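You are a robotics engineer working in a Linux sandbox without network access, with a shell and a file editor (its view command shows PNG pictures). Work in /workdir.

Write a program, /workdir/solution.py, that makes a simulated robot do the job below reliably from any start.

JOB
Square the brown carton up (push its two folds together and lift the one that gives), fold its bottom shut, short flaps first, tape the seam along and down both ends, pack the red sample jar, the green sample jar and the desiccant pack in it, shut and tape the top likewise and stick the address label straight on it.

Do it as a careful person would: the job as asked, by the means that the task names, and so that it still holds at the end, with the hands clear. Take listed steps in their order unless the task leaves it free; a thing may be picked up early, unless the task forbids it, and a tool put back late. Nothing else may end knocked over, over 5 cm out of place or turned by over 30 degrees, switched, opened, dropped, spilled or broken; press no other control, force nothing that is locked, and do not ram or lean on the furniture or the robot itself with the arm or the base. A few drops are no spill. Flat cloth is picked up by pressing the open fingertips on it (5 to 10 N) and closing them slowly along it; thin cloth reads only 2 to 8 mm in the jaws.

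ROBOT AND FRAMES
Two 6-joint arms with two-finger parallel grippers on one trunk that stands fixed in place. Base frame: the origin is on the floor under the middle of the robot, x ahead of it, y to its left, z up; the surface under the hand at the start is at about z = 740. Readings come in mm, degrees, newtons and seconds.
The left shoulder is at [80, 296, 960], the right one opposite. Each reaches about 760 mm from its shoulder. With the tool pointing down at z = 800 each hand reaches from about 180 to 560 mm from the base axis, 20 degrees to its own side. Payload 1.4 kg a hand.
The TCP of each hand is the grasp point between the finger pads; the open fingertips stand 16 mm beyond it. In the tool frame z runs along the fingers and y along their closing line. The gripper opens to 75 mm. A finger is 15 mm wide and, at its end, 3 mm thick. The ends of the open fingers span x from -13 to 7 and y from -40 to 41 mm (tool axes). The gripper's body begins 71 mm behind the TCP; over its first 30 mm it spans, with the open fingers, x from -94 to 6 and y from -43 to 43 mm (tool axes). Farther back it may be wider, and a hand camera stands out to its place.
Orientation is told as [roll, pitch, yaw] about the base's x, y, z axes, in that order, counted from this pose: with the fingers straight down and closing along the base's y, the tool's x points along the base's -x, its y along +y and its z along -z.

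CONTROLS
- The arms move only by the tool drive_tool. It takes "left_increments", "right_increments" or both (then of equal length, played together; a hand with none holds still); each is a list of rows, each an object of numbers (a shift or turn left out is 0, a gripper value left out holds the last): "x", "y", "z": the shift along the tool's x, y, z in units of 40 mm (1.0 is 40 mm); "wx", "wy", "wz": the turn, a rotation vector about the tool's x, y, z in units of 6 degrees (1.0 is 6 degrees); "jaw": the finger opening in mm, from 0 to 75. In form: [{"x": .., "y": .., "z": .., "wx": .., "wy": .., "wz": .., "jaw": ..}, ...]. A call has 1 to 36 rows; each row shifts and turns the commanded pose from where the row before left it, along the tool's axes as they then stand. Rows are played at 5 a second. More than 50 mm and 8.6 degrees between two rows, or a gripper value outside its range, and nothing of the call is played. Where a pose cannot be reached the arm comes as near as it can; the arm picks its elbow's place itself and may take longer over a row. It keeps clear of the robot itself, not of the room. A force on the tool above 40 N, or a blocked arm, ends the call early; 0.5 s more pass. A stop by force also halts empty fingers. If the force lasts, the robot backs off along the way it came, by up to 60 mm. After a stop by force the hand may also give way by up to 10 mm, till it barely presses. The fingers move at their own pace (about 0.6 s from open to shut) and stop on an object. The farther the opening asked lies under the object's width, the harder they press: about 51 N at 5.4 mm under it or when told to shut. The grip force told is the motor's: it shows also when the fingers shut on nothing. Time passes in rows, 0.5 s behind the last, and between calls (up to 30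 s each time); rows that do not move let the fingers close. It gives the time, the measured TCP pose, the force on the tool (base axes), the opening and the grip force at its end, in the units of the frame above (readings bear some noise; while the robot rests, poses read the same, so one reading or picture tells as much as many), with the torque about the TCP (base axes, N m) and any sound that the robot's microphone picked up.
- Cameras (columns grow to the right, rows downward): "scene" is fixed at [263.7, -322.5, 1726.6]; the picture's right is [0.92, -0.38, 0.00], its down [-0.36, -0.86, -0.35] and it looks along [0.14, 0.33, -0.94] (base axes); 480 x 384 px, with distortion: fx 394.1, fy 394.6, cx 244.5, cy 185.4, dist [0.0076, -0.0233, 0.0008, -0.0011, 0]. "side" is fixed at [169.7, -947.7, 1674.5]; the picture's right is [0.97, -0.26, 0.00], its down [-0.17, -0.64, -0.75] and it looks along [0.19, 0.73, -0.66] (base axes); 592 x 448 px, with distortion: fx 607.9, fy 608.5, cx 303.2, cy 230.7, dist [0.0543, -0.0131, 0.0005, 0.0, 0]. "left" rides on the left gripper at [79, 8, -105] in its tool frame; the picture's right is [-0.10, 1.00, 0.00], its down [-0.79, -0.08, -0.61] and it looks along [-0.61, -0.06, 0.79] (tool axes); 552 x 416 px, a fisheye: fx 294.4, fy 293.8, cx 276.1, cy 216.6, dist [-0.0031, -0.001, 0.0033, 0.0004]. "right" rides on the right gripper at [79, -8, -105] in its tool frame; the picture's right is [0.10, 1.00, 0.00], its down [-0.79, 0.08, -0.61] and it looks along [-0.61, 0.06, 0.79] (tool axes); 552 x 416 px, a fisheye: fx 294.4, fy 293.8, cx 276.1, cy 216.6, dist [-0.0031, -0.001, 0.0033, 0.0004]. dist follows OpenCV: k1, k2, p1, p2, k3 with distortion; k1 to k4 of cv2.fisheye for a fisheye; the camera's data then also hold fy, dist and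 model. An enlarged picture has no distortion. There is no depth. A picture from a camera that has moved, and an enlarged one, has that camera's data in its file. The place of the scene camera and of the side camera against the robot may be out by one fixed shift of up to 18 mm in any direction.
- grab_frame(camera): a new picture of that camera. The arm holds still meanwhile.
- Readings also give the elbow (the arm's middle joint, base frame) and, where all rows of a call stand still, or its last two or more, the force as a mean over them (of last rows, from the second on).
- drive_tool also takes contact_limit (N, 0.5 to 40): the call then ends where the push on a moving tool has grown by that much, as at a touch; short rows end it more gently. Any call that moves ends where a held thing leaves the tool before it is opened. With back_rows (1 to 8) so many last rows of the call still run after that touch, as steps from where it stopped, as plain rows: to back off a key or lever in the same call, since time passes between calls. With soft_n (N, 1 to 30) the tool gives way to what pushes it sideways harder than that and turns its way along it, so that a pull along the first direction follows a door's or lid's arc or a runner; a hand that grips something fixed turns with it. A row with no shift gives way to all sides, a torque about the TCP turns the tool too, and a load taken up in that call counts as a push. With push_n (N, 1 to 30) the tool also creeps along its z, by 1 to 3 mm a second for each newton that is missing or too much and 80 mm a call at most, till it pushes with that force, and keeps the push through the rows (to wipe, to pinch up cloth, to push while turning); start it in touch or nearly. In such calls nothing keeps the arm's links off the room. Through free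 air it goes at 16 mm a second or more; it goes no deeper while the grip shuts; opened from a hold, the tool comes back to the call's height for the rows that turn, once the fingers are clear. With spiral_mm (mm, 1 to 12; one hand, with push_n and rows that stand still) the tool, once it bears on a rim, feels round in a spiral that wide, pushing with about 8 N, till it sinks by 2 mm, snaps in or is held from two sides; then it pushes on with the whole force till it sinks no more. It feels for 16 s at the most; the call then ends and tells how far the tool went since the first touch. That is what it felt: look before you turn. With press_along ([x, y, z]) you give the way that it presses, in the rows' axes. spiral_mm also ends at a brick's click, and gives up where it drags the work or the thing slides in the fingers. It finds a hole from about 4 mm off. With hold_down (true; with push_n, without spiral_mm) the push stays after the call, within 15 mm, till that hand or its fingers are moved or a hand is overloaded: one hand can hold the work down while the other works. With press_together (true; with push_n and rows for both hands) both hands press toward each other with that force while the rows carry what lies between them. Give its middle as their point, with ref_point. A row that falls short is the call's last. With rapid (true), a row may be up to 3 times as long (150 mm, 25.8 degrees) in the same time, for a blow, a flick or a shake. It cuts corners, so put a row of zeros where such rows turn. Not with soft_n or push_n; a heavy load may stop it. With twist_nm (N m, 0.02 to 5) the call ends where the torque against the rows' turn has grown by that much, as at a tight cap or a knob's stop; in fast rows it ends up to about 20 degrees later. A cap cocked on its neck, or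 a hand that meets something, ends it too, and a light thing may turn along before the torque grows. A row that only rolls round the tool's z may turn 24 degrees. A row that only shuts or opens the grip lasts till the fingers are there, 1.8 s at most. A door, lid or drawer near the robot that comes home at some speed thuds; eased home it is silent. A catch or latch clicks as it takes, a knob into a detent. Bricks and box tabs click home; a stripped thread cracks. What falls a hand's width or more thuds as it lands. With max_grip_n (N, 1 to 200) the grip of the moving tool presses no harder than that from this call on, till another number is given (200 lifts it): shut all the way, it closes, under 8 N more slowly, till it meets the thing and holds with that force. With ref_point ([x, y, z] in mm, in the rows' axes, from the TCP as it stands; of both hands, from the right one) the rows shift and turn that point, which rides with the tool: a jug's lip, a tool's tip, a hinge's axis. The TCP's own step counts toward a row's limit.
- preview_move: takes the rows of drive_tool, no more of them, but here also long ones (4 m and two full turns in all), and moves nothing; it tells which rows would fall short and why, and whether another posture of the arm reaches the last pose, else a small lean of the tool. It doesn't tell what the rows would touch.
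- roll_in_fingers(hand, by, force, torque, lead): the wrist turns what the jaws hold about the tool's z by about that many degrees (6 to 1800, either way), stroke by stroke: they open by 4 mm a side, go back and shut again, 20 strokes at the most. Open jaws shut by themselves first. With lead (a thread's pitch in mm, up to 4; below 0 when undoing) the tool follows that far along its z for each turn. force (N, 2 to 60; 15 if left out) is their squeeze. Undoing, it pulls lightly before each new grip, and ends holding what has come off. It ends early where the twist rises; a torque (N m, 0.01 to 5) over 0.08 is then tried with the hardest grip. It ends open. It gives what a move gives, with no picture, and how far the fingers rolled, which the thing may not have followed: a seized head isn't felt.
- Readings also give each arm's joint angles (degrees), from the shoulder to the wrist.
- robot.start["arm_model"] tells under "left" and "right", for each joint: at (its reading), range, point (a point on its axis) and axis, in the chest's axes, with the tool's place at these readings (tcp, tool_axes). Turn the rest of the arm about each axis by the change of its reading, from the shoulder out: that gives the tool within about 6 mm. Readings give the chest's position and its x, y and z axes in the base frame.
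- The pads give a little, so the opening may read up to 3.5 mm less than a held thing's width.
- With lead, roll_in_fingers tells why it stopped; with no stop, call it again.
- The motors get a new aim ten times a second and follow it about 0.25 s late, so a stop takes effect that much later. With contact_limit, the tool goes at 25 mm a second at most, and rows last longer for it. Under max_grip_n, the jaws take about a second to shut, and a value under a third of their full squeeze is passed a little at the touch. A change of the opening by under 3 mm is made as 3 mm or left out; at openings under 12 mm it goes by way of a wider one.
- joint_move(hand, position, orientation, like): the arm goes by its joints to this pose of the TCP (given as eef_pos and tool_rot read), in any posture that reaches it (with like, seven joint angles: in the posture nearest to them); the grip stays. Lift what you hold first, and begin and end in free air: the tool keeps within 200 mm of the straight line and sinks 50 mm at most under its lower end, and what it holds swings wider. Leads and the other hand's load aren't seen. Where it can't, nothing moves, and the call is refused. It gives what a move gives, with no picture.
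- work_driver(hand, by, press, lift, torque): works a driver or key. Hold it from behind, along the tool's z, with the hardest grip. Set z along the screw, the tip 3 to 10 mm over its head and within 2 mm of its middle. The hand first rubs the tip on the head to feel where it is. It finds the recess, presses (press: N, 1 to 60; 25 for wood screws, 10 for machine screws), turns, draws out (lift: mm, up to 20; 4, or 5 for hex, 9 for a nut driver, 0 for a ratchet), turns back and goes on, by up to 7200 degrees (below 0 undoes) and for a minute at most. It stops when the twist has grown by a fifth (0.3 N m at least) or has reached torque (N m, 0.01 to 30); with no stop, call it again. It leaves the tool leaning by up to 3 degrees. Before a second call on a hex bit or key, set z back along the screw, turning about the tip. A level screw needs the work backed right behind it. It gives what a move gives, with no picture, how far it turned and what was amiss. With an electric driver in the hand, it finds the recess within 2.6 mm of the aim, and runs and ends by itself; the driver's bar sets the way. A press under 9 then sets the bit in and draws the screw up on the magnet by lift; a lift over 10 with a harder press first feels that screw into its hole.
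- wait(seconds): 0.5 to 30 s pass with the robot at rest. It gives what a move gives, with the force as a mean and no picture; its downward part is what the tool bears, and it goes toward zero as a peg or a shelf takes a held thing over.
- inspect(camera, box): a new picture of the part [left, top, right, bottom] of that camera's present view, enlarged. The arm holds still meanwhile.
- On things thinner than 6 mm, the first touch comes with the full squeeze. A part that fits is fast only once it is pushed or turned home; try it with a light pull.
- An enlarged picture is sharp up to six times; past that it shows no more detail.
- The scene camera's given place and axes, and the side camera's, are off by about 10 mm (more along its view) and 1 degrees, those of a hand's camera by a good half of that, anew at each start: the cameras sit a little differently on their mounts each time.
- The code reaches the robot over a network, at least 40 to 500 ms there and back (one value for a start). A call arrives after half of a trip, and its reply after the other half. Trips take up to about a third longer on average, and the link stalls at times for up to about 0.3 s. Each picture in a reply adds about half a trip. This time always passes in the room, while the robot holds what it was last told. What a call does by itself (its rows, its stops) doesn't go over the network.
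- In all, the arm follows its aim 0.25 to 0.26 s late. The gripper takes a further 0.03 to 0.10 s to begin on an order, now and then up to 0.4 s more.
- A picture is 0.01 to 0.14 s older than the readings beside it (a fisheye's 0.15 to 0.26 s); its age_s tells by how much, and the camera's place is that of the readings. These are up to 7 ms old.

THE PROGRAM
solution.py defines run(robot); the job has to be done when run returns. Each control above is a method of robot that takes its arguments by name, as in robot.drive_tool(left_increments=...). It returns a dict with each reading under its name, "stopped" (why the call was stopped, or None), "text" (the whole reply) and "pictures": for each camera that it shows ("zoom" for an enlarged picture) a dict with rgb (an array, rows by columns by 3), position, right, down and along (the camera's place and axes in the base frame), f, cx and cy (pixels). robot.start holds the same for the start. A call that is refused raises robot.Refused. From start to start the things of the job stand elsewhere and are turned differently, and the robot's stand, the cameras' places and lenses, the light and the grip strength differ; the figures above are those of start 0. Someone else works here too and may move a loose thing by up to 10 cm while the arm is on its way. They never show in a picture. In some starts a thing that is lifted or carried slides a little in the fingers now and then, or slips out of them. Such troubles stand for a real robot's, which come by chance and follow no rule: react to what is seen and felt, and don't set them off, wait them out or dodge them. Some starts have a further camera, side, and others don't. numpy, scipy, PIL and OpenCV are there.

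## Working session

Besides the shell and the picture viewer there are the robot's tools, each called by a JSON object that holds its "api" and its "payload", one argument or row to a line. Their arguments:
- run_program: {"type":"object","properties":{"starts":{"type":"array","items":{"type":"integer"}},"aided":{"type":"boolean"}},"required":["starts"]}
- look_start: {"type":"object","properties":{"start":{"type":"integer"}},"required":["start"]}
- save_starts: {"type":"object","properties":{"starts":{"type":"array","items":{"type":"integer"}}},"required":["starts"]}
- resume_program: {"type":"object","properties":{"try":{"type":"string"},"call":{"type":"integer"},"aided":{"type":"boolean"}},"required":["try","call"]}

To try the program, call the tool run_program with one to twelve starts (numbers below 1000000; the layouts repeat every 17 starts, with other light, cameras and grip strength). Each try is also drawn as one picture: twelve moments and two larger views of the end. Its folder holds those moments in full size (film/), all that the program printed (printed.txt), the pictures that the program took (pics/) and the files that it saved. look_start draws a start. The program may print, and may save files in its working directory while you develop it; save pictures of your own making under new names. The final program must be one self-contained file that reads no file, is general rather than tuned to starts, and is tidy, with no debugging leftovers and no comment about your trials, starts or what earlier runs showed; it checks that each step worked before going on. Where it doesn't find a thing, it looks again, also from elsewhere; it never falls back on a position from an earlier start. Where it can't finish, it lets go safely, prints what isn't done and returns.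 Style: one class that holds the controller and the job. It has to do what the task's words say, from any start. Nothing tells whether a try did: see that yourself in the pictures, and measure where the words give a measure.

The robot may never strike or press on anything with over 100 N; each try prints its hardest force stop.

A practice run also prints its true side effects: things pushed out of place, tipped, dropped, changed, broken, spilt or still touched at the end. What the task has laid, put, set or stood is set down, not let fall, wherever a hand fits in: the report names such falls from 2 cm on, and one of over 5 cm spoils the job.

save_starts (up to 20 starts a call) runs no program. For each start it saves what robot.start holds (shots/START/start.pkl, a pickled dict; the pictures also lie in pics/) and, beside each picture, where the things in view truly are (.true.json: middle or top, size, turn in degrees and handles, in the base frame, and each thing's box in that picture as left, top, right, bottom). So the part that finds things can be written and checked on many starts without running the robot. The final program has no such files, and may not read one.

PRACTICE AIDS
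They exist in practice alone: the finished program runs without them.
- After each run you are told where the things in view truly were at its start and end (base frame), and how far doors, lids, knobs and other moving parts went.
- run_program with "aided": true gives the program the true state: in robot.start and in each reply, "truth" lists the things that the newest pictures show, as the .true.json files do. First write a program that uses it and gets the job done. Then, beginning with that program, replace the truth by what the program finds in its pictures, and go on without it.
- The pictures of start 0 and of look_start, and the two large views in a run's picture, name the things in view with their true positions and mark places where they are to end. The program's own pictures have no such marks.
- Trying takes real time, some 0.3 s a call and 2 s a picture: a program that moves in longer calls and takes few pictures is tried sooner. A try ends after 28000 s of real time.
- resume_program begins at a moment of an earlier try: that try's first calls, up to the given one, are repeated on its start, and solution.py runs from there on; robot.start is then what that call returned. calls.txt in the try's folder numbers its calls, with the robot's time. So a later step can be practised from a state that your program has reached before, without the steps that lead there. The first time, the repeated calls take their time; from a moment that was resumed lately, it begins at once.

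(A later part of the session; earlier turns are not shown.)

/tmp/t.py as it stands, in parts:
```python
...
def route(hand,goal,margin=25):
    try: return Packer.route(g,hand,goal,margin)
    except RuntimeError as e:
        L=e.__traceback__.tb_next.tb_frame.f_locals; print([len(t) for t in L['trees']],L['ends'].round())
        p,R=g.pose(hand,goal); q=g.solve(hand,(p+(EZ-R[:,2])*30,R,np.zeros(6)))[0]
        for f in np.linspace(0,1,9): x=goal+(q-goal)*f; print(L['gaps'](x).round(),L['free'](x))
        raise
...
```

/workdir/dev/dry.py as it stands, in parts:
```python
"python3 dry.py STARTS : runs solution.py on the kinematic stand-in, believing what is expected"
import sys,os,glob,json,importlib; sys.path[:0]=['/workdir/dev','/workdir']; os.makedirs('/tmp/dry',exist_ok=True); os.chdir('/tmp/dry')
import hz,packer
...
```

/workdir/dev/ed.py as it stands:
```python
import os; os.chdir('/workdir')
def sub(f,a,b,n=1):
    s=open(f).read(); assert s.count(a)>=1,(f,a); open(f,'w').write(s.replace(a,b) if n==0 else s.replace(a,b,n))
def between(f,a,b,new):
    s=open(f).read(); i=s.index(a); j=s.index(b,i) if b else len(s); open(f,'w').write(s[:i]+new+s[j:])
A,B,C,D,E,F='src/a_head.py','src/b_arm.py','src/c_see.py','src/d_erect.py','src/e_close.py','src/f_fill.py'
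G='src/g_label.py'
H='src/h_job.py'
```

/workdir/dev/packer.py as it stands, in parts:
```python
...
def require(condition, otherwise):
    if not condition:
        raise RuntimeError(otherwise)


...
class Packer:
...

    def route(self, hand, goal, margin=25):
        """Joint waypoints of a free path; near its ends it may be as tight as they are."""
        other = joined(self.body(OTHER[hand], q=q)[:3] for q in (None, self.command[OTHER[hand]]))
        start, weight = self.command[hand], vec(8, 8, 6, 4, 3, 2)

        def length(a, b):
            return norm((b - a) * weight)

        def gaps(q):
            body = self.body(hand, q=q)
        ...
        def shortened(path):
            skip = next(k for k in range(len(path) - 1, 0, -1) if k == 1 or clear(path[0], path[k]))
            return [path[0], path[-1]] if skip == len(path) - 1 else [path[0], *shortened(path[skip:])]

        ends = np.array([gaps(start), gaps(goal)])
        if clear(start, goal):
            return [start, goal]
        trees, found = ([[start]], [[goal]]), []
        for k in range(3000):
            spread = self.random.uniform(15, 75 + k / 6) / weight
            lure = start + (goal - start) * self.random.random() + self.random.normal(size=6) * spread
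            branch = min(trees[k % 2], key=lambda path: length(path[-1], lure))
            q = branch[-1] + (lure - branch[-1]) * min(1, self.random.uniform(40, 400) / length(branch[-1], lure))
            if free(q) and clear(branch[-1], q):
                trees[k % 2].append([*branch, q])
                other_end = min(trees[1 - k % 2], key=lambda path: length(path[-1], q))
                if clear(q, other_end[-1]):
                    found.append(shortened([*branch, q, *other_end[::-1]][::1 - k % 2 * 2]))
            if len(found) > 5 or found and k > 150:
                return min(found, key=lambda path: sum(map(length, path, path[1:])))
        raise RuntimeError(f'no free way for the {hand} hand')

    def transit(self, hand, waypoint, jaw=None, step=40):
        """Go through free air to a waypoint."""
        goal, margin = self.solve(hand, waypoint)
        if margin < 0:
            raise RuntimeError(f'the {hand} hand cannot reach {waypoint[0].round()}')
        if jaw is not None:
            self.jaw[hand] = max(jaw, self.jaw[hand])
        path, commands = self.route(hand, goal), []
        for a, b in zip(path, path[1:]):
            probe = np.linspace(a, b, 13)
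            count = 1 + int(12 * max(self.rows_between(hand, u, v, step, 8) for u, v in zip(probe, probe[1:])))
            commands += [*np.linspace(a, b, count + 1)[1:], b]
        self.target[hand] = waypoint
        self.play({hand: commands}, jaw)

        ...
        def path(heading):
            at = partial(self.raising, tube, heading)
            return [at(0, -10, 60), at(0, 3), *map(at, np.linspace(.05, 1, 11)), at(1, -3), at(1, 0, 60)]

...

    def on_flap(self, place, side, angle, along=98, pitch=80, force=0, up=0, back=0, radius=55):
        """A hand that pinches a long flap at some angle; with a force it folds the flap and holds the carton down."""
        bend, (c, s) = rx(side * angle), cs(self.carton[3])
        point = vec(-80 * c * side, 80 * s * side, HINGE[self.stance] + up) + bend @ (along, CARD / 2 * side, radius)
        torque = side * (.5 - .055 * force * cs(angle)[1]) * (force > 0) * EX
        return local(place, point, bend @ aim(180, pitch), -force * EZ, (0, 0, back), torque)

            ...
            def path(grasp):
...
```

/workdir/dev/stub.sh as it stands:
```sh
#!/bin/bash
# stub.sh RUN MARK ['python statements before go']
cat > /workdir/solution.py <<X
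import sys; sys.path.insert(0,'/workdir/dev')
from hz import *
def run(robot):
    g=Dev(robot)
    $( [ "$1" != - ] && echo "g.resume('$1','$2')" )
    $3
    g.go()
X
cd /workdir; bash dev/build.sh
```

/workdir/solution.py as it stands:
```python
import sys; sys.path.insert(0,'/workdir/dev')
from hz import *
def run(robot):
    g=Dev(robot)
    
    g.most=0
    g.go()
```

```bash
cd /workdir && python3 - <<'E'
import sys; sys.path.insert(0,'/workdir/dev')
from ed import *
sub(B,'''    def route(self, hand, goal, margin=25):
        """Joint waypoints of a free path; near its ends it may be as tight as they are."""''','''    def route(self, hand, goal, margin):
        """Joint waypoints of a free path, or None; near its ends it may be as tight as they are."""''')
sub(B,"for k in range(3000):","for k in range(1200):")
sub(B,"""key=lambda path: sum(map(length, path, path[1:])))
        raise RuntimeError(f'no free way for the {hand} hand')
""","""key=lambda path: sum(map(length, path, path[1:])))
""")
sub(B,"""        path, commands = self.route(hand, goal), []
""","""        path, commands = self.route(hand, goal, 25) or self.route(hand, goal, 14) or self.route(hand, goal, 6), []
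        require(path, f'no free way for the {hand} hand')
""")
sub(E,"along=98","along=102")
E
bash dev/stub.sh - - "g.most=0"; export OMP_NUM_THREADS=1 OPENBLAS_NUM_THREADS=1; (python3 dev/dry.py 7 | grep -v OFFSET | cut -c1-200 > /tmp/d7.txt &  python3 dev/dry.py 10 | grep -v OFFSET | cut -c1-200 > /tmp/d10.txt; wait); cat /tmp/d7.txt /tmp/d10.txt | tr '\n' ' '; bash dev/stub.sh - - "g.most=4"
```

```text
-- start 7  carry red l10 [315. 160.]  carry green l10 [415. 140.]   tight roll_flap 1300 {'hh': 0}   tight roll_flap 1302 {'hh': -7}   tight fold_far 1321 {'hh': -7}  gun [ 358. -624.   10.] [ 380. -664.   35.]   tight roll_quarter 1532 {'r:reach': 3}   tight roll_quarter 1535 {'r:reach': 3}   tight roll_quarter 1532 {'r:reach': 3}   tight roll_quarter 1535 {'r:reach': 3}  carry red r45 [ 515. -199.]  carry green l10 [315.   0.]  carry green r10 [ 468. -168.]   tight rub 1612 {'l:pack': 0}  carry pack l40 [315.   0.]  carry pack r30 [ 455. -168.]   tight roll_flap 1302 {'hh': 2, 'l:feeder': 3}   tight fold_far 1321 {'hh': 2, 'l:feeder': 2}   tight overbend 1306 {'l:feeder': 2}   tight overbend 1307 {'l:feeder': 2}   tight fold_far 1327 {'l:feeder': 4}  drag [ 455. -160.  -35.] [ 455. -230.  -35.]   tight drag 1129 {'l:reach': 4}  gun [ 380. -664.   35.] [ 358. -624.   10.] The carton is packed, taped and labelled. == end call 325 t=995 cpu=21 -- start 10  gun [ 378. -419.    2.] [ 480. -579.   25.]  drag [ 346.8 -118.     2. ] [ 430. -215.    0.]   tight roll_flap 1300 {'hh': 0}   tight roll_flap 1302 {'hh': -7}   tight fold_far 1321 {'hh': -7}  gun [ 480. -579.   25.] [ 480. -599.   35.]   tight roll_quarter 1535 {'r:reach': 4}   tight roll_quarter 1535 {'r:reach': 3}  carry red r45 [ 515. -169.]  carry green l10 [320.  20.]  carry green r10 [ 468. -138.]  carry pack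 l25 [300.  20.]  carry pack r30 [ 455. -108.]   tight roll_flap 1302 {'hh': 2}   tight fold_far 1321 {'hh': 2}  gun [ 480. -599.   35.] [ 378. -419.    2.] The carton is packed, taped and labelled. == end call 313 t=974 cpu=35 
```

{"api": "run_program", "payload": {
  "starts": [0,1,2,3,4,5],
  "aided": true
}}

```text
start 0: the program ran to its end; ended at 1163 s after 539 calls; force stops 0; side effects: none; picture: runs/089_start0/film.png
truly, at the start (base frame, mm): brown carton middle [412.0, -70.0, 742.0], turned -90.0 degrees; red sample jar middle [300.0, 237.0, 760.0], turned 121.0 degrees; brown carton inside top [367.0, -70.0, 823.0], turned -90.0 degrees; green sample jar middle [424.0, 189.0, 760.0], turned -6.0 degrees; desiccant pack middle [430.0, 304.0, 752.0], turned -174.0 degrees; address label middle [527.0, 190.0, 815.0], turned -90.0 degrees; brown carton left bottom flap middle [325.0, -35.0, 748.0], turned to 0.0 degrees (shut 90.0, open 0.0); brown carton front bottom flap middle [321.0, -70.0, 742.0], turned to 0.0 degrees (shut 90.0, open 0.0); brown carton left wall middle [412.0, -35.0, 748.0], turned to 2.0 degrees (shut 90.0, open 0.0); brown carton back bottom flap middle [321.0, -230.0, 751.0], turned to 0.0 degrees (shut 90.0, open 0.0); brown carton right bottom flap middle [324.0, -265.0, 745.0], turned to -0.0 degrees (shut 90.0, open 0.0); brown carton back wall middle [412.0, -230.0, 751.0], turned to 178.0 degrees (shut 90.0, open 0.0); brown carton left top flap middle [499.0, -35.0, 748.0], turned to 0.0 degrees (shut 90.0, open 0.0); brown carton front top flap middle [503.0, -70.0, 742.0], turned to 0.0 degrees (shut 90.0, open 0.0); brown carton right wall middle [412.0, -265.0, 745.0], turned to 2.0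 degrees (shut 90.0, open 0.0); brown carton back top flap middle [503.0, -230.0, 751.0], turned to 0.0 degrees (shut 90.0, open 0.0)
truly, at the end (base frame, mm): brown carton middle [263.0, -73.0, 792.0], turned 135.0 degrees; red sample jar middle [375.0, -59.0, 767.0], turned 15.0 degrees; brown carton inside top [321.0, -15.0, 748.0], turned 135.0 degrees; green sample jar middle [331.0, -18.0, 768.0], turned -136.0 degrees; desiccant pack middle [276.0, 28.0, 759.0], turned -48.0 degrees; address label middle [292.0, -43.0, 845.0], turned -135.0 degrees; label feeder middle [553.0, 190.0, 777.0], turned -90.0 degrees; brown carton right top flap middle [267.0, 39.0, 839.0], turned to 89.8 degrees (shut 90.0, open 0.0); brown carton back top flap middle [350.0, 14.0, 843.0], turned to 90.1 degrees (shut 90.0, open 0.0); brown carton back wall middle [379.0, 43.0, 792.0], turned to 90.2 degrees (shut 90.0, open 0.0); brown carton right wall middle [238.0, 68.0, 792.0], turned to 89.8 degrees (shut 90.0, open 0.0); brown carton front top flap middle [292.0, -44.0, 843.0], turned to 90.1 degrees (shut 90.0, open 0.0); brown carton right bottom flap middle [267.0, 39.0, 745.0], turned to 89.7 degrees (shut 90.0, open 0.0); brown carton left top flap middle [374.0, -69.0, 839.0], turned to 89.8 degrees (shut 90.0, open 0.0); brown carton back bottom flap middle [350.0, 14.0, 742.0], turned to 90.0 degrees (shut 90.0, open 0.0)
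truly, parts that move: brown carton left bottom flap turns from 90 (shut) to 0 (open) degrees: 0 at the start, 0 to 139.1 on the way, 89.7 at the end; brown carton front bottom flap turns from 90 (shut) to 0 (open) degrees: 0 at the start, -2.2 to 90.3 on the way, 90 at the end; brown carton left wall turns from 90 (shut) to 0 (open) degrees: 2 at the start, 2 to 91.6 on the way, 89.8 at the end; brown carton back bottom flap turns from 90 (shut) to 0 (open) degrees: 0 at the start, -2.2 to 90.3 on the way, 90 at the end; brown carton right bottom flap turns from 90 (shut) to 0 (open) degrees: -0 at the start, -0 to 133.8 on the way, 89.7 at the end; brown carton back wall turns from 90 (shut) to 0 (open) degrees: 178 at the start, 88.4 to 178 on the way, 90.2 at the end; brown carton left top flap turns from 90 (shut) to 0 (open) degrees: 0 at the start, 0 to 128.9 on the way, 89.8 at the end; brown carton front top flap turns from 90 (shut) to 0 (open) degrees: 0 at the start, -0.7 to 90.3 on the way, 90.1 at the end

start 1: the program ran to its end; ended at 776 s after 349 calls; force stops 0; side effects: none; picture: runs/089_start1/film.png
truly, at the start (base frame, mm): brown carton middle [518.0, -119.0, 742.0], turned -89.0 degrees; red sample jar middle [323.0, -84.0, 760.0], turned 158.0 degrees; brown carton inside top [473.0, -120.0, 823.0], turned -89.0 degrees; green sample jar middle [394.0, 214.0, 760.0], turned -178.0 degrees; desiccant pack middle [395.0, 102.0, 752.0], turned -1.0 degrees; address label middle [571.0, 132.0, 815.0], turned -79.0 degrees; brown carton left bottom flap middle [430.0, -85.0, 748.0], turned to 0.0 degrees (shut 90.0, open 0.0); brown carton front bottom flap middle [426.0, -120.0, 742.0], turned to 0.0 degrees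 (shut 90.0, open 0.0); brown carton back bottom flap middle [428.0, -280.0, 751.0], turned to 0.0 degrees (shut 90.0, open 0.0); brown carton left wall middle [517.0, -84.0, 748.0], turned to 2.0 degrees (shut 90.0, open 0.0); brown carton right bottom flap middle [432.0, -315.0, 745.0], turned to -0.0 degrees (shut 90.0, open 0.0); brown carton back wall middle [519.0, -279.0, 751.0], turned to 178.0 degrees (shut 90.0, open 0.0); brown carton right wall middle [520.0, -314.0, 745.0], turned to 2.0 degrees (shut 90.0, open 0.0); brown carton left top flap middle [605.0, -83.0, 748.0], turned to 0.0 degrees (shut 90.0, open 0.0); brown carton front top flap middle [609.0, -118.0, 742.0], turned to 0.0 degrees (shut 90.0, open 0.0); brown carton back top flap middle [611.0, -278.0, 751.0], turned to 0.0 degrees (shut 90.0, open 0.0)
truly, at the end (base frame, mm): brown carton middle [410.0, -207.0, 792.0], turned 150.0 degrees; red sample jar middle [335.0, 295.0, 760.0], turned 158.0 degrees; brown carton inside top [451.0, -136.0, 748.0], turned 150.0 degrees; green sample jar middle [394.0, 214.0, 760.0], turned -178.0 degrees; desiccant pack middle [497.0, 272.0, 752.0], turned 57.0 degrees; address label middle [571.0, 132.0, 815.0], turned -79.0 degrees; label feeder middle [597.0, 137.0, 777.0], turned -79.0 degrees; brown carton right top flap middle [347.0, -77.0, 880.0], turned to 0.8 degrees (shut 90.0, open 0.0); brown carton back top flap middle [487.0, -63.0, 884.0], turned to 0.4 degrees (shut 90.0, open 0.0); brown carton right wall middle [347.0, -77.0, 792.0], turned to 88.1 degrees (shut 90.0, open 0.0); brown carton back wall middle [487.0, -63.0, 792.0], turned to 91.9 degrees (shut 90.0, open 0.0); brown carton right bottom flap middle [383.0,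 -96.0, 746.0], turned to 89.8 degrees (shut 90.0, open 0.0); brown carton back bottom flap middle [467.0, -98.0, 742.0], turned to 90.1 degrees (shut 90.0, open 0.0); brown carton front bottom flap middle [430.0, -172.0, 742.0], turned to 90.1 degrees (shut 90.0, open 0.0)
truly, parts that move: brown carton left bottom flap turns from 90 (shut) to 0 (open) degrees: 0 at the start, 0 to 139.3 on the way, 89.8 at the end; brown carton front bottom flap turns from 90 (shut) to 0 (open) degrees: 0 at the start, -1.9 to 90.3 on the way, 90.1 at the end; brown carton back bottom flap turns from 90 (shut) to 0 (open) degrees: 0 at the start, -2.1 to 90.3 on the way, 90.1 at the end; brown carton left wall turns from 90 (shut) to 0 (open) degrees: 2 at the start, 2 to 102.7 on the way, 88.1 at the end; brown carton right bottom flap turns from 90 (shut) to 0 (open) degrees: -0 at the start, -0 to 138.1 on the way, 89.8 at the end; brown carton back wall turns from 90 (shut) to 0 (open) degrees: 178 at the start, 77.3 to 178 on the way, 91.9 at the end; brown carton right wall turns from 90 (shut) to 0 (open) degrees: 2 at the start, 2 to 102.7 on the way, 88.1 at the end; brown carton left top flap turns from 90 (shut) to 0 (open) degrees: 0 at the start, 0 to 0 on the way, 0 at the end

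start 2: the program ran to its end; ended at 555 s after 250 calls; force stops 0; side effects: parcel front bottom is still touched; picture: runs/089_start2/film.png
truly, at the start (base frame, mm): brown carton middle [500.0, -211.0, 742.0], turned -73.0 degrees; red sample jar middle [569.0, 140.0, 760.0], turned 179.0 degrees; brown carton inside top [458.0, -224.0, 823.0], turned -73.0 degrees; green sample jar middle [451.0, 72.0, 760.0], turned 68.0 degrees; desiccant pack middle [564.0, 8.0, 752.0], turned 129.0 degrees; address label middle [703.0, 62.0, 815.0], turned -123.0 degrees; brown carton left bottom flap middle [407.0, -203.0, 748.0], turned to 0.0 degrees (shut 90.0, open 0.0); brown carton front bottom flap middle [413.0, -238.0, 742.0], turned to 0.0 degrees (shut 90.0, open 0.0); brown carton left wall middle [490.0, -178.0, 748.0], turned to 2.0 degrees (shut 90.0, open 0.0); brown carton back bottom flap middle [459.0, -391.0, 751.0], turned to 0.0 degrees (shut 90.0, open 0.0); brown carton left top flap middle [574.0, -153.0, 748.0], turned to 0.0 degrees (shut 90.0, open 0.0); brown carton front top flap middle [588.0, -185.0, 742.0], turned to 0.0 degrees (shut 90.0, open 0.0); brown carton back wall middle [547.0, -365.0, 751.0], turned to 178.0 degrees (shut 90.0, open 0.0); brown carton back top flap middle [634.0, -338.0, 751.0], turned to 0.0 degrees (shut 90.0, open 0.0)
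truly, at the end (base frame, mm): brown carton middle [202.0, -208.0, 721.0], turned -90.0 degrees; red sample jar middle [569.0, 140.0, 760.0], turned 179.0 degrees; brown carton inside top [213.0, -208.0, 814.0], turned -90.0 degrees; green sample jar middle [472.0, 136.0, 760.0], turned 69.0 degrees; desiccant pack middle [410.0, 235.0, 752.0], turned -122.0 degrees; address label middle [703.0, 62.0, 815.0], turned -123.0 degrees; brown carton back bottom flap middle [217.0, -211.0, 872.0], turned to 52.7 degrees (shut 90.0, open 0.0); brown carton back wall middle [297.0, -211.0, 854.0], turned to 91.3 degrees (shut 90.0, open 0.0); brown carton right bottom flap middle [211.0, -286.0, 816.0], turned to 88.3 degrees (shut 90.0, open 0.0); brown carton left bottom flap middle [210.0, -133.0, 815.0], turned to 88.4 degrees (shut 90.0, open 0.0); brown carton back top flap middle [371.0, -211.0, 801.0], turned to 0.8 degrees (shut 90.0, open 0.0); brown carton front bottom flap middle [161.0, -208.0, 791.0], turned to 55.9 degrees (shut 90.0, open 0.0); brown carton right wall middle [249.0, -327.0, 788.0], turned to 88.7 degrees (shut 90.0, open 0.0)
truly, parts that move: brown carton left bottom flap turns from 90 (shut) to 0 (open) degrees: 0 at the start, 0 to 123.9 on the way, 88.4 at the end; brown carton front bottom flap turns from 90 (shut) to 0 (open) degrees: 0 at the start, -3.7 to 90.3 on the way, 55.9 at the end; brown carton left wall turns from 90 (shut) to 0 (open) degrees: 2 at the start, 2 to 99.8 on the way, 88.9 at the end; brown carton back bottom flap turns from 90 (shut) to 0 (open) degrees: 0 at the start, -3.1 to 90.3 on the way, 52.7 at the end; brown carton left top flap turns from 90 (shut) to 0 (open) degrees: 0 at the start, -1.4 to 1.2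 on the way, -0.7 at the end; brown carton front top flap turns from 90 (shut) to 0 (open) degrees: 0 at the start, -4.8 to 1.8 on the way, 0.2 at the end; brown carton back wall turns from 90 (shut) to 0 (open) degrees: 178 at the start, 80.3 to 178 on the way, 91.3 at the end; brown carton back top flap turns from 90 (shut) to 0 (open) degrees: 0 at the start, 0 to 6 on the way, 0.8 at the end

start 3: the program ran to its end; ended at 1301 s after 559 calls; force stops 0; side effects: none; picture: runs/089_start3/film.png
truly, at the start (base frame, mm): brown carton middle [468.0, -147.0, 742.0], turned -131.0 degrees; red sample jar middle [260.0, 90.0, 760.0], turned 144.0 degrees; brown carton inside top [435.0, -118.0, 823.0], turned -131.0 degrees; green sample jar middle [371.0, 293.0, 760.0], turned -78.0 degrees; desiccant pack middle [374.0, 79.0, 752.0], turned 29.0 degrees; address label middle [514.0, 126.0, 815.0], turned -112.0 degrees; brown carton back bottom flap middle [295.0, -209.0, 751.0], turned to 0.0 degrees (shut 90.0, open 0.0); brown carton back wall middle [364.0, -268.0, 751.0], turned to 178.0 degrees (shut 90.0, open 0.0); brown carton right bottom flap middle [275.0, -238.0, 745.0], turned to -0.0 degrees (shut 90.0, open 0.0); brown carton front bottom flap middle [399.0, -88.0, 742.0], turned to 0.0 degrees (shut 90.0, open 0.0); brown carton left bottom flap middle [425.0, -63.0, 748.0], turned to 0.0 degrees (shut 90.0, open 0.0); brown carton left wall middle [491.0, -120.0, 748.0], turned to 2.0 degrees (shut 90.0, open 0.0); brown carton back top flap middle [434.0, -328.0, 751.0], turned to 0.0 degrees (shut 90.0, open 0.0); brown carton front top flap middle [538.0, -206.0, 742.0], turned to 0.0 degrees (shut 90.0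, open 0.0); brown carton left top flap middle [558.0, -177.0, 748.0], turned to 0.0 degrees (shut 90.0, open 0.0); blue tape gun middle [423.0, -504.0, 769.0], turned 0.0 degrees
truly, at the end (base frame, mm): brown carton middle [251.0, -81.0, 792.0], turned 141.0 degrees; red sample jar middle [362.0, -64.0, 767.0], turned 28.0 degrees; green sample jar middle [315.0, -27.0, 765.0], turned -146.0 degrees; desiccant pack middle [256.0, 25.0, 759.0], turned 136.0 degrees; address label middle [276.0, -42.0, 845.0], turned -130.0 degrees; brown carton back top flap middle [327.0, 15.0, 843.0], turned to 90.0 degrees (shut 90.0, open 0.0); brown carton back wall middle [353.0, 47.0, 792.0], turned to 90.3 degrees (shut 90.0, open 0.0); brown carton right top flap middle [242.0, 31.0, 839.0], turned to 89.9 degrees (shut 90.0, open 0.0); label feeder middle [538.0, 116.0, 777.0], turned -112.0 degrees; brown carton right wall middle [211.0, 56.0, 792.0], turned to 89.7 degrees (shut 90.0, open 0.0); brown carton front top flap middle [276.0, -49.0, 843.0], turned to 90.1 degrees (shut 90.0, open 0.0); brown carton left top flap middle [361.0, -65.0, 839.0], turned to 89.9 degrees (shut 90.0, open 0.0); brown carton back bottom flap middle [327.0, 15.0, 742.0], turned to 89.9 degrees (shut 90.0, open 0.0)
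truly, parts that move: brown carton back bottom flap turns from 90 (shut) to 0 (open) degrees: 0 at the start, -2.1 to 90.3 on the way, 89.9 at the end; brown carton back wall turns from 90 (shut) to 0 (open) degrees: 178 at the start, 79 to 178 on the way, 90.3 at the end; brown carton right bottom flap turns from 90 (shut) to 0 (open) degrees: -0 at the start, -0 to 137.9 on the way, 89.7 at the end; brown carton front bottom flap turns from 90 (shut) to 0 (open) degrees: 0 at the start, -2.7 to 90.3 on the way, 90 at the end; brown carton left bottom flap turns from 90 (shut) to 0 (open) degrees: 0 at the start, 0 to 139 on the way, 89.7 at the end; brown carton left wall turns from 90 (shut) to 0 (open) degrees: 2 at the start, 2 to 101 on the way, 89.7 at the end; brown carton back top flap turns from 90 (shut) to 0 (open) degrees: 0 at the start, -1.1 to 90.3 on the way, 90 at the end; brown carton front top flap turns from 90 (shut) to 0 (open) degrees: 0 at the start, -2 to 90.3 on the way, 90.1 at the end

start 4: the program ran to its end; ended at 1063 s after 451 calls; force stops 0; side effects: none; picture: runs/089_start4/film.png
truly, at the start (base frame, mm): red sample jar middle [494.0, 137.0, 760.0], turned -35.0 degrees; brown carton inside top [477.0, -88.0, 823.0], turned -94.0 degrees; green sample jar middle [410.0, 79.0, 760.0], turned 158.0 degrees; desiccant pack middle [395.0, 160.0, 752.0], turned 4.0 degrees; address label middle [614.0, 110.0, 815.0], turned -76.0 degrees; brown carton front bottom flap middle [431.0, -85.0, 742.0], turned to 0.0 degrees (shut 90.0, open 0.0); brown carton left bottom flap middle [437.0, -50.0, 748.0], turned to 0.0 degrees (shut 90.0, open 0.0); brown carton back bottom flap middle [419.0, -244.0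, 751.0], turned to 0.0 degrees (shut 90.0, open 0.0); brown carton right bottom flap middle [421.0, -279.0, 745.0], turned to -0.0 degrees (shut 90.0, open 0.0); brown carton left wall middle [524.0, -56.0, 748.0], turned to 2.0 degrees (shut 90.0, open 0.0); brown carton back wall middle [510.0, -251.0, 751.0], turned to 178.0 degrees (shut 90.0, open 0.0); brown carton right wall middle [508.0, -286.0, 745.0], turned to 2.0 degrees (shut 90.0, open 0.0); brown carton left top flap middle [612.0, -62.0, 748.0], turned to 0.0 degrees (shut 90.0, open 0.0); brown carton front top flap middle [613.0, -98.0, 742.0], turned to 0.0 degrees (shut 90.0, open 0.0); brown carton back top flap middle [601.0, -257.0, 751.0], turned to 0.0 degrees (shut 90.0, open 0.0); brown carton right top flap middle [595.0, -292.0, 745.0], turned to -0.0 degrees (shut 90.0, open 0.0)
truly, at the end (base frame, mm): brown carton middle [416.0, -204.0, 793.0], turned 144.0 degrees; red sample jar middle [527.0, -175.0, 767.0], turned -100.0 degrees; brown carton inside top [465.0, -138.0, 748.0], turned 144.0 degrees; green sample jar middle [482.0, -145.0, 765.0], turned 156.0 degrees; desiccant pack middle [421.0, -99.0, 759.0], turned 141.0 degrees; address label middle [614.0, 110.0, 815.0], turned -76.0 degrees; brown carton front top flap middle [431.0, -184.0, 875.0], turned to 38.0 degrees (shut 90.0, open 0.0); brown carton back top flap middle [499.0, -90.0, 877.0], turned to 34.6 degrees (shut 90.0, open 0.0); brown carton back wall middle [512.0, -71.0, 792.0], turned to 90.4 degrees (shut 90.0, open 0.0); brown carton right top flap middle [403.0, -93.0, 842.0], turned to 86.0 degrees (shut 90.0, open 0.0); brown carton left top flap middle [526.0, -183.0, 842.0], turned to 86.4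 degrees (shut 90.0, open 0.0); brown carton front bottom flap middle [440.0, -171.0, 742.0], turned to 90.0 degrees (shut 90.0, open 0.0); brown carton back bottom flap middle [488.0, -104.0, 742.0], turned to 89.9 degrees (shut 90.0, open 0.0); brown carton right wall middle [370.0, -69.0, 792.0], turned to 89.6 degrees (shut 90.0, open 0.0); brown carton left wall middle [559.0, -206.0, 792.0], turned to 89.6 degrees (shut 90.0, open 0.0); brown carton right bottom flap middle [403.0, -93.0, 746.0], turned to 89.7 degrees (shut 90.0, open 0.0)
truly, parts that move: brown carton front bottom flap turns from 90 (shut) to 0 (open) degrees: 0 at the start, -2 to 90.3 on the way, 90 at the end; brown carton left bottom flap turns from 90 (shut) to 0 (open) degrees: 0 at the start, 0 to 138.3 on the way, 89.7 at the end; brown carton back bottom flap turns from 90 (shut) to 0 (open) degrees: 0 at the start, -2.2 to 90.3 on the way, 89.9 at the end; brown carton right bottom flap turns from 90 (shut) to 0 (open) degrees: -0 at the start, -0 to 138.3 on the way, 89.7 at the end; brown carton left wall turns from 90 (shut) to 0 (open) degrees: 2 at the start, 2 to 101.1 on the way, 89.6 at the end; brown carton back wall turns from 90 (shut) to 0 (open) degrees: 178 at the start, 78.9 to 178 on the way, 90.4 at the end; brown carton right wall turns from 90 (shut) to 0 (open) degrees: 2 at the start, 2 to 101.1 on the way, 89.6 at the end; brown carton left top flap turns from 90 (shut) to 0 (open) degrees: 0 at the start, 0 to 128.9 on the way, 86.4 at the end

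start 5: the program ran to its end; ended at 1189 s after 530 calls; force stops 0; side effects: none; picture: runs/089_start5/film.png
truly, at the start (base frame, mm): red sample jar middle [456.0, 249.0, 760.0], turned 157.0 degrees; brown carton inside top [417.0, -120.0, 823.0], turned -90.0 degrees; green sample jar middle [355.0, 51.0, 760.0], turned -69.0 degrees; desiccant pack middle [314.0, 248.0, 752.0], turned 79.0 degrees; address label middle [577.0, 140.0, 815.0], turned -90.0 degrees; brown carton left bottom flap middle [375.0, -85.0, 748.0], turned to 0.0 degrees (shut 90.0, open 0.0); brown carton front bottom flap middle [371.0, -120.0, 742.0], turned to 0.0 degrees (shut 90.0, open 0.0); brown carton left wall middle [462.0, -85.0, 748.0], turned to 2.0 degrees (shut 90.0, open 0.0); brown carton back bottom flap middle [371.0, -280.0, 751.0], turned to 0.0 degrees (shut 90.0, open 0.0); brown carton left top flap middle [549.0, -85.0, 748.0], turned to 0.0 degrees (shut 90.0, open 0.0); brown carton back wall middle [462.0, -280.0, 751.0], turned to 178.0 degrees (shut 90.0, open 0.0); brown carton right bottom flap middle [374.0, -315.0, 745.0], turned to -0.0 degrees (shut 90.0, open 0.0); brown carton front top flap middle [553.0, -120.0, 742.0], turned to 0.0 degrees (shut 90.0, open 0.0); brown carton right wall middle [462.0, -315.0, 745.0], turned to 2.0 degrees (shut 90.0, open 0.0); brown carton back top flap middle [553.0, -280.0, 751.0], turned to 0.0 degrees (shut 90.0, open 0.0); brown carton right top flap middle [549.0, -315.0, 745.0], turned to -0.0 degrees (shut 90.0, open 0.0)
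truly, at the end (base frame, mm): brown carton middle [266.0, -88.0, 792.0], turned 141.0 degrees; brown carton inside top [317.0, -25.0, 748.0], turned 141.0 degrees; green sample jar middle [333.0, -29.0, 765.0], turned -102.0 degrees; desiccant pack middle [273.0, 14.0, 759.0], turned 137.0 degrees; address label middle [295.0, -56.0, 845.0], turned -129.0 degrees; brown carton back top flap middle [343.0, 7.0, 843.0], turned to 90.1 degrees (shut 90.0, open 0.0); brown carton back wall middle [369.0, 39.0, 792.0], turned to 90.2 degrees (shut 90.0, open 0.0); brown carton right top flap middle [259.0, 24.0, 839.0], turned to 89.8 degrees (shut 90.0, open 0.0); brown carton right wall middle [227.0, 50.0, 792.0], turned to 89.8 degrees (shut 90.0, open 0.0); label feeder middle [603.0, 140.0, 777.0], turned -90.0 degrees; brown carton front top flap middle [291.0, -57.0, 843.0], turned to 90.1 degrees (shut 90.0, open 0.0); brown carton right bottom flap middle [259.0, 24.0, 745.0], turned to 89.7 degrees (shut 90.0, open 0.0); brown carton back bottom flap middle [343.0, 7.0, 742.0], turned to 90.0 degrees (shut 90.0, open 0.0); brown carton left top flap middle [376.0, -73.0, 839.0], turned to 89.8 degrees (shut 90.0, open 0.0)
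truly, parts that move: brown carton left bottom flap turns from 90 (shut) to 0 (open) degrees: 0 at the start, 0 to 139.2 on the way, 89.7 at the end; brown carton front bottom flap turns from 90 (shut) to 0 (open) degrees: 0 at the start, -2.2 to 90.3 on the way, 90 at the end; brown carton left wall turns from 90 (shut) to 0 (open) degrees: 2 at the start, 2 to 99.7 on the way, 89.8 at the end; brown carton back bottom flap turns from 90 (shut) to 0 (open) degrees: 0 at the start, -2.4 to 90.3 on the way, 90 at the end; brown carton left top flap turns from 90 (shut) to 0 (open) degrees: 0 at the start, 0 to 128.9 on the way, 89.8 at the end; brown carton back wall turns from 90 (shut) to 0 (open) degrees: 178 at the start, 80.3 to 178 on the way, 90.2 at the end; brown carton right bottom flap turns from 90 (shut) to 0 (open) degrees: -0 at the start, -0 to 136 on the way, 89.7 at the end; brown carton front top flap turns from 90 (shut) to 0 (open) degrees: 0 at the start, -1.2 to 90.3 on the way, 90.1 at the end
```

```bash
cd /workdir; cat > dev/lg.sh <<'E'
#!/bin/bash
# lg.sh RUN START [regex to keep]: compact log
sed 's/array//g; s/  */ /g; s/\[ /[/g' /workdir/runs/$1_start$2/log.txt | grep -v "${X:-^#[0-9]* [lr] tip\| roller,\|TRUE\|SOUND\|probe}" | grep "${3:-.}" | cut -c1-${W:-170}
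E
bash dev/lg.sh 089 0
```

```text
#0 t=0 -> calibrate
gauge [-9.4 -5.9 -0.5]
#38 t=72 -> survey
#45 seen [404 -156 0 1 0 0 0 0] | [402.6 -155.9 -90.5] z=746 tilt=0?
#45 t=83 -> open_flat
#69 seen [443 -210 0 1 1 3 0 0] | [443.1 -209.7 -90.5] z=746 tilt=0?
#69 t=134 -> open_flat
#85 seen [444 -196 0 30 1 1 3 4] | [443.3 -195.2 -89.5] z=784 tilt=0?
#85 t=172 -> lock_tube
#105 seen [445 -139 1 86 0 60 0 1] | lbf=58 rw=87 [444.3 -138.2 -89.5] z=824 tilt=0
#105 t=222 -> stand_up
#117 seen [444 -168 88 95 0 60 -3 0] | lbf=58 rw=86 [441.5 -167.7 -92.5] z=871 tilt=90
#117 t=244 -> fold_short
#129 seen [446 -167 87 92 -2 85 -2 82] | lbf=91 rbf=92 rw=88 [444.5 -166.3 -92.5] z=871 tilt=90
#129 t=274 -> fold_far
#147 seen [453 -172 87 92 40 82 -2 88] | bbf=38 lbf=88 rbf=90 rw=88 [452.5 -171.8 -92.5] z=871 tilt=90
#147 t=308 -> fold_near
#161 seen [464 -134 145 92 31 82 39 88] | bbf=28 fbf=38 lbf=88 rbf=88 rw=88 [462.3 -131.4 -34.5] z=871 tilt=90
#161 t=338 -> press_long
#172 seen [449 -140 -31 93 50 98 50 88] | bbf=49 fbf=48 lbf=89 rbf=89 rw=88 [448.3 -136.8 -30.5] z=871 tilt=90
#172 t=361 -> tape
 sight False [37.6 -0.6 3.8] [0. 0.1 -0. ] was [35. 0. 0.] [0. 0.1 -0. ]
 sight True [37.6 -1.5 3.8] [0. 0.4 -0. ] was [37.6 -0.6 3.8] [0. 0.1 -0. ]
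#219 seen [454 -140 -29 94 90 90 90 90] | bbf=90 fbf=90 lbf=90 rbf=90 rw=88 [451.3 -138.3 -30.5] z=871 tilt=90
#219 t=485 -> inspect_tape
 tape [35 30 34 42]
 tape [94 90 89 89]
 tape [73 72 73 73 74 74 74 73 73 72 70 71 71 71 70 71 70 70 69]
#225 seen [454 -140 -29 94 90 90 90 90] | bbf=90 fbf=90 lbf=90 rbf=90 rw=88 [451.3 -138.3 -30.5] z=871 tilt=90
#225 t=495 -> roll_quarter
#242 seen [468 -139 -30 97 90 90 90 90] | fbf=90 lbf=90 [466.3 -136.9 59.5] z=858 tilt=88?
#242 t=527 -> roll_quarter
 label [520.7 183.1 -90.5] 815.0 0 [76.0, 114.0, 0.0]
 label [520.7 183.1 -90.5] 815.0 0 [76.0, 114.0, 0.0]
 label [520.7 183.1 -90.5] 815.0 0 [76.0, 114.0, 0.0]
#259 seen [456 -131 -30 88 2 1 3 2] | rw=88 [454.3 -130.3 150.5] z=792 tilt=90?
#259 t=558 -> pack
#275 seen [456 -131 -30 88 1 1 3 2] | rw=88 [454.3 -130.3 150.5] z=792 tilt=90?
#275 t=598 -> pack
#290 seen [456 -131 -30 88 2 0 3 2] | rw=88 [454.3 -130.3 150.5] z=792 tilt=90?
#290 t=622 -> pack
#306 seen [456 -131 -30 88 2 1 3 1] | rw=88 [454.3 -130.3 150.5] z=792 tilt=90?
#306 t=663 -> pack
#317 seen [463 -163 91 88 1 2 4 1] | rw=88 [463.1 -162.4 91.5] z=792 tilt=90?
#332 seen [464 -163 91 88 1 2 3 1] | rw=88 [463.1 -162.4 91.5] z=792 tilt=90?
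#332 t=714 -> pack
#337 TROUBLE the pack has been moved pack:1653 carry:1585 confirm:1562
#338 snap bbf=90 fbf=90 lbf=90 rbf=90 rw=88 [463.1 -162.4 91.5] z=792 tilt=90?
#346 seen [464 -163 91 88 1 2 4 1] | rw=88 [463.1 -162.4 91.5] z=792 tilt=90?
#346 t=740 -> pack
#362 seen [464 -163 91 88 1 2 4 1] | rw=88 [463.1 -161.9 91.5] z=792 tilt=90?
#362 t=781 -> fold_short
#373 seen [464 -163 91 87 1 90 1 72] | ltf=67 rtf=92 rw=88 [463.1 -161.9 91.5] z=792 tilt=90?
#373 t=809 -> fold_far
#391 seen [468 -171 91 86 39 88 0 88] | btf=37 ltf=83 rtf=90 rw=88 [467.5 -167.5 90.5] z=792 tilt=90?
#391 t=843 -> fold_near
#405 seen [457 -139 145 91 31 85 39 90] | btf=28 ftf=37 ltf=86 rtf=86 rw=90 [414.4 -176. 144.5] z=792 tilt=90?
#405 t=871 -> press_long
#416 seen [451 -142 -33 90 51 47 53 88] | btf=48 ftf=47 ltf=87 rtf=87 rw=90 [450.3 -139.3 147.5] z=792 tilt=90?
#416 t=894 -> tape
 sight False [34.6 -0.6 4.7] [0. 0. 0.] was [35. 0. 0.] [0. 0. 0.]
 sight True [35. -1.7 4.7] [-0. -0.6 0. ] was [34.6 -0.6 4.7] [0. 0. 0.]
 label [520.7 183.1 -90.5] 815.0 0 [76.0, 114.0, 0.0]
 label [520.7 183.1 -90.5] 815.0 0 [76.0, 114.0, 0.0]
 label [520.7 183.1 -90.5] 815.0 0 [76.0, 114.0, 0.0]
 label [520.7 183.1 -90.5] 815.0 0 [76.0, 114.0, 0.0]
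 label [520.7 183.1 -90.5] 815.0 0 [76.0, 114.0, 0.0]
 label [520.7 183.1 -90.5] 815.0 0 [76.0, 114.0, 0.0]
#463 seen [450 -140 -33 91 90 90 90 90] | btf=90 ftf=90 ltf=90 rtf=90 rw=90 [450.3 -139.3 146.5] z=792 tilt=90?
#463 t=1016 -> inspect_tape
 tape [33 33 33 33]
 tape [69 65 65 63]
 tape [72 71 72 73 73 74 72 74 73 74 73 72 72 72 71 71 70 70 72]
#469 seen [451 -140 -33 91 90 90 90 90] | btf=90 ftf=90 ltf=90 rtf=90 rw=90 [450.3 -139.3 146.5] z=792 tilt=90?
#469 t=1027 -> stick_label
 label seen [14. 3. 0.]
 label [435.4 -177.2 -123.5] 864.0 21 [76.0, 114.0, 0.0]
#490 seen [451 -141 -33 91 90 90 90 90] | btf=90 ftf=90 ltf=90 rtf=90 rw=90 [450.3 -139.3 146.5] z=792 tilt=90?
#490 t=1077 -> smooth_label
 label seen [0. -3. 0.]
 label [373.8 -129.6 -128.5] 845.0 0 [76.0, 114.0, 0.0]
 label [313.3 -76.1 -132.5] 845.0 0 [76.0, 114.0, 0.0]
 label [283.6 -47.8 -135.5] 845.0 0 [76.0, 114.0, 0.0]
#504 seen [313 -21 -46 89 90 90 90 90] | bbf=90 btf=90 ftf=90 ltf=90 rbf=90 rtf=90 rw=90 [312.3 -20.1 134.5] z=792 tilt=90?
#504 t=1106 -> return_gun
#512 STOP stopped in row 5 (right hand): the held thing left the tool; the commanded pose is now the measured one
#512 TROUBLE stopped in row 5 (right hand): the held thing left the tool; the commanded pose is now the measured one return_gun:1411 shift_gun:1403 lay_gun:1394 transit:5
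#513 snap bbf=90 btf=90 ftf=90 ltf=90 rbf=90 rtf=90 rw=90 [312.3 -20.1 134.5] z=792 tilt=90?
#522 seen [313 -21 -46 89 90 90 90 90] | bbf=90 btf=90 ftf=90 ltf=90 rbf=90 rtf=90 rw=90 [312.3 -20.1 134.5] z=792 tilt=90
#522 t=1135 -> return_gun
#539 seen [313 -21 -46 89 90 90 90 90] | bbf=90 btf=90 ftf=90 ltf=90 rbf=90 rtf=90 rw=90 [312.3 -20.1 134.5] z=792 tilt=90?
#539 t=1163 -> done
The carton is packed, taped and labelled.
== end call 539 t=1162.6
```

```bash
cd /workdir && sed -i 's/\\|SOUND\\|probe}/\\|SOUND\\|probe\\|815.0 0 }/' dev/lg.sh; for s in 1 2; do echo "=== $s"; bash dev/lg.sh 089 $s | sed 's/\] z=/]z/; s/tilt=/t/' | awk '/ -> /{printf " %s\n", $NF; next}{printf "%s%s", (NR>1 && prev!~/ -> /)?"\n":"", $0}{prev=$0}' | grep -v '^$' ; done
```

```text
=== 1
 calibrate
gauge [7. 8.4 0.4] survey
#46 seen [527 -191 1 1 1 2 0 -1] | [525.5 -190.7 -88.6]z746 t0? open_flat
#80 seen [451 -201 0 1 1 3 0 -1] | [449. -200.2 -89.6]z746 t0? open_flat
#96 seen [449 -179 1 39 5 2 1 3] | [446.9 -178.7 -89.6]z794 t0? lock_tube
#108 TROUBLE the tube does not get square lock_tube:1174 require:51
#109 snap rw=66 [448.5 -130.7 -89.6]z818 t1
#119 seen [448 -154 1 38 5 2 1 4] | [446.7 -153.7 -89.6]z794 t0? lock_tube
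#139 seen [447 -98 1 88 0 59 2 0] | lbf=59 rw=87 [445.8 -97.2 -89.6]z824 t0 stand_up
#151 seen [441 -202 88 95 0 60 -2 2] | lbf=59 rw=86 [438. -199.8 -92.6]z871 t90 fold_short
#163 seen [444 -196 88 93 -2 82 -2 85] | lbf=94 rbf=94 rw=88 [442.5 -196.7 -92.6]z871 t90 fold_far
#181 seen [452 -205 89 94 40 82 -2 88] | bbf=38 lbf=88 rbf=90 rw=88 [450.1 -204.7 -91.6]z871 t90 fold_near
#195 seen [461 -134 145 92 31 73 40 93] | bbf=29 fbf=38 lbf=88 rbf=88 [458.1 -133.6 -35.6]z871 t90? press_long
#206 seen [454 -132 -33 91 51 93 52 80] | bbf=49 fbf=48 lbf=88 rbf=88 [452. -131.7 -33.6]z871 t90? tape
 sight False [34.6 -2.4 9.4] [0. 0.2 -0. ] was [35. 0. 0.] [0. 0.2 -0. ]
 sight True [35. -2.8 9.4] [0. -0.4 0. ] was [34.6 -2.4 9.4] [0. 0.2 -0. ]
#264 seen [459 -133 -34 91 90 90 90 90] | bbf=90 fbf=90 lbf=90 rbf=90 [456.1 -133.1 -32.6]z871 t90? inspect_tape
 tape [37 33 37 32]
 tape [88 87 82 87]
 tape [62 60 60 60 59 59 60 59 58 59 56 56 58 56 57 58 57 56 62]
#270 seen [458 -133 -33 91 90 90 90 90] | bbf=90 fbf=90 lbf=90 rbf=90 [456.1 -133.1 -32.6]z871 t90? roll_quarter
#287 seen [467 -134 -31 91 90 90 90 90] | fbf=90 lbf=90 [464.5 -133.1 59.4]z858 t88? roll_quarter
#304 seen [457 -129 -29 88 3 2 3 1] | [455. -127.2 150.4]z792 t90? pack
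#308 SHORT right hand out of reach, approached as far as the arm can: row 29 (row 29: the arm would meet the other arm; short by 20.0 mm and 2.0 degrees)
#308 TROUBLE a move fell short pack:1653 carry:1584 transit:513 play:363 drive:347
#309 snap bbf=90 rbf=90 rw=88 [455. -127.2 150.4]z792 t90?
#318 seen [457 -128 -29 88 3 2 3 1] | [455. -127.2 150.4]z792 t90? pack
#322 SHORT right hand out of reach, approached as far as the arm can: row 28 (row 28: the arm would meet the other arm; short by 18.0 mm and 2.0 degrees)
#322 TROUBLE a move fell short pack:1653 carry:1584 transit:513 play:363 drive:347
#323 snap bbf=90 rbf=90 rw=88 [455. -127.2 150.4]z792 t90?
#331 seen [457 -128 -29 88 3 2 3 2] | [455. -127.2 150.4]z792 t90? pack
#335 SHORT right hand out of reach, approached as far as the arm can: row 29 (row 29: the arm would meet the other arm; short by 12.0 mm and 1.0 degrees)
#335 TROUBLE a move fell short pack:1653 carry:1584 transit:513 play:363 drive:347
#336 snap bbf=90 rbf=90 rw=88 [455. -127.2 150.4]z792 t90?
#344 seen [457 -129 -29 88 4 2 3 1] | [455. -127.2 150.4]z792 t90? pack
#348 SHORT right hand out of reach, approached as far as the arm can: row 28 (row 28: the arm would meet the other arm; short by 9.0 mm and 4.0 degrees)
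#348 TROUBLE a move fell short pack:1653 carry:1584 transit:513 play:363 drive:347
#349 snap bbf=90 fbf=90 rbf=90 rw=88 [455. -127.2 150.4]z792 t90?
halted
== end call 349 t=775.2
=== 2
 calibrate
gauge [6.7 6.8 0.3] survey
#45 seen [530 -281 17 1 -1 0 0 0] |  open_flat
#78 seen [451 -206 4 1 0 0 0 0] |  open_flat
#94 seen [447 -179 4 37 3 0 0 3] | [445.7 -179.6 -86.7]z792 t0? lock_tube
#115 seen [455 -129 -1 85 -1 45 0 1] | lbf=44 rw=84 [453.9 -127.1 -91.7]z824 t0 stand_up
#127 seen [445 -163 88 99 3 48 -8 0] | fbf=-4 lbf=44 rw=83 [441.1 -160.2 -91.7]z869 t88 fold_short
#138 seen [455 -158 89 93 4 72 -6 76] | lbf=67 rbf=91 rw=88 [449.6 -157.6 -91.7]z869 t89 fold_far
#156 seen [453 -160 89 94 40 80 -2 84] | bbf=36 lbf=83 rbf=94 rw=88 [453.6 -160.1 -91.7]z869 t89 fold_near
#170 seen [458 -139 145 93 30 98 42 93] | bbf=28 fbf=40 lbf=89 rbf=88 [457.4 -135.6 -35.7]z871 t90? press_long
#181 seen [451 -134 -30 93 52 93 52 95] | bbf=50 fbf=49 lbf=89 rbf=89 [449.4 -132.6 -29.7]z871 t90? tape
 sight False [38.4 0.4 6.2] [0. -0. -0.] was [35. 0. 0.] [0. -0. -0.]
 sight True [39.5 -0.9 6.2] [0. -0.3 -0. ] was [38.4 0.4 6.2] [0. -0. -0.]
#211 TROUBLE the roller is not on top tape:1466 require:51
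#212 snap bbf=90 fbf=90 lbf=90 rbf=90 [437.4 -131.2 -30.7]z876 t88?
#226 seen [286 -214 4 93 90 90 90 90] | bbf=53 fbf=56 lbf=88 rbf=88 rw=89 [255.8 -204.7 -89.7]z788 t36?
#226 TROUBLE the carton is not seen as expected locate:835 measure:826 require:51
#227 snap bbf=53 fbf=56 lbf=88 rbf=88 rw=89 [255.8 -204.7 -89.7]z788 t36?
#234 seen [286 -214 4 93 90 90 90 90] | bbf=53 fbf=56 lbf=88 rbf=88 rw=89 [255.8 -204.7 -89.7]z788 t36?
#234 TROUBLE the carton is not seen as expected locate:835 measure:826 require:51
#235 snap bbf=53 fbf=56 lbf=88 rbf=88 rw=89 [255.8 -204.7 -89.7]z788 t36?
#242 seen [286 -214 4 93 90 90 90 90] | bbf=53 fbf=56 lbf=88 rbf=88 rw=89 [255.8 -204.7 -89.7]z788 t36?
#242 TROUBLE the carton is not seen as expected locate:835 measure:826 require:51
#243 snap bbf=53 fbf=56 lbf=88 rbf=88 rw=89 [255.8 -204.7 -89.7]z788 t36?
#249 seen [286 -214 4 93 90 90 90 90] | bbf=53 fbf=56 lbf=88 rbf=88 rw=89 [255.8 -204.7 -89.7]z788 t36?
#249 TROUBLE the carton is not seen as expected locate:835 measure:826 require:51
#250 snap bbf=53 fbf=56 lbf=88 rbf=88 rw=89 [255.8 -204.7 -89.7]z788 t36?
halted
== end call 250 t=552.1
```

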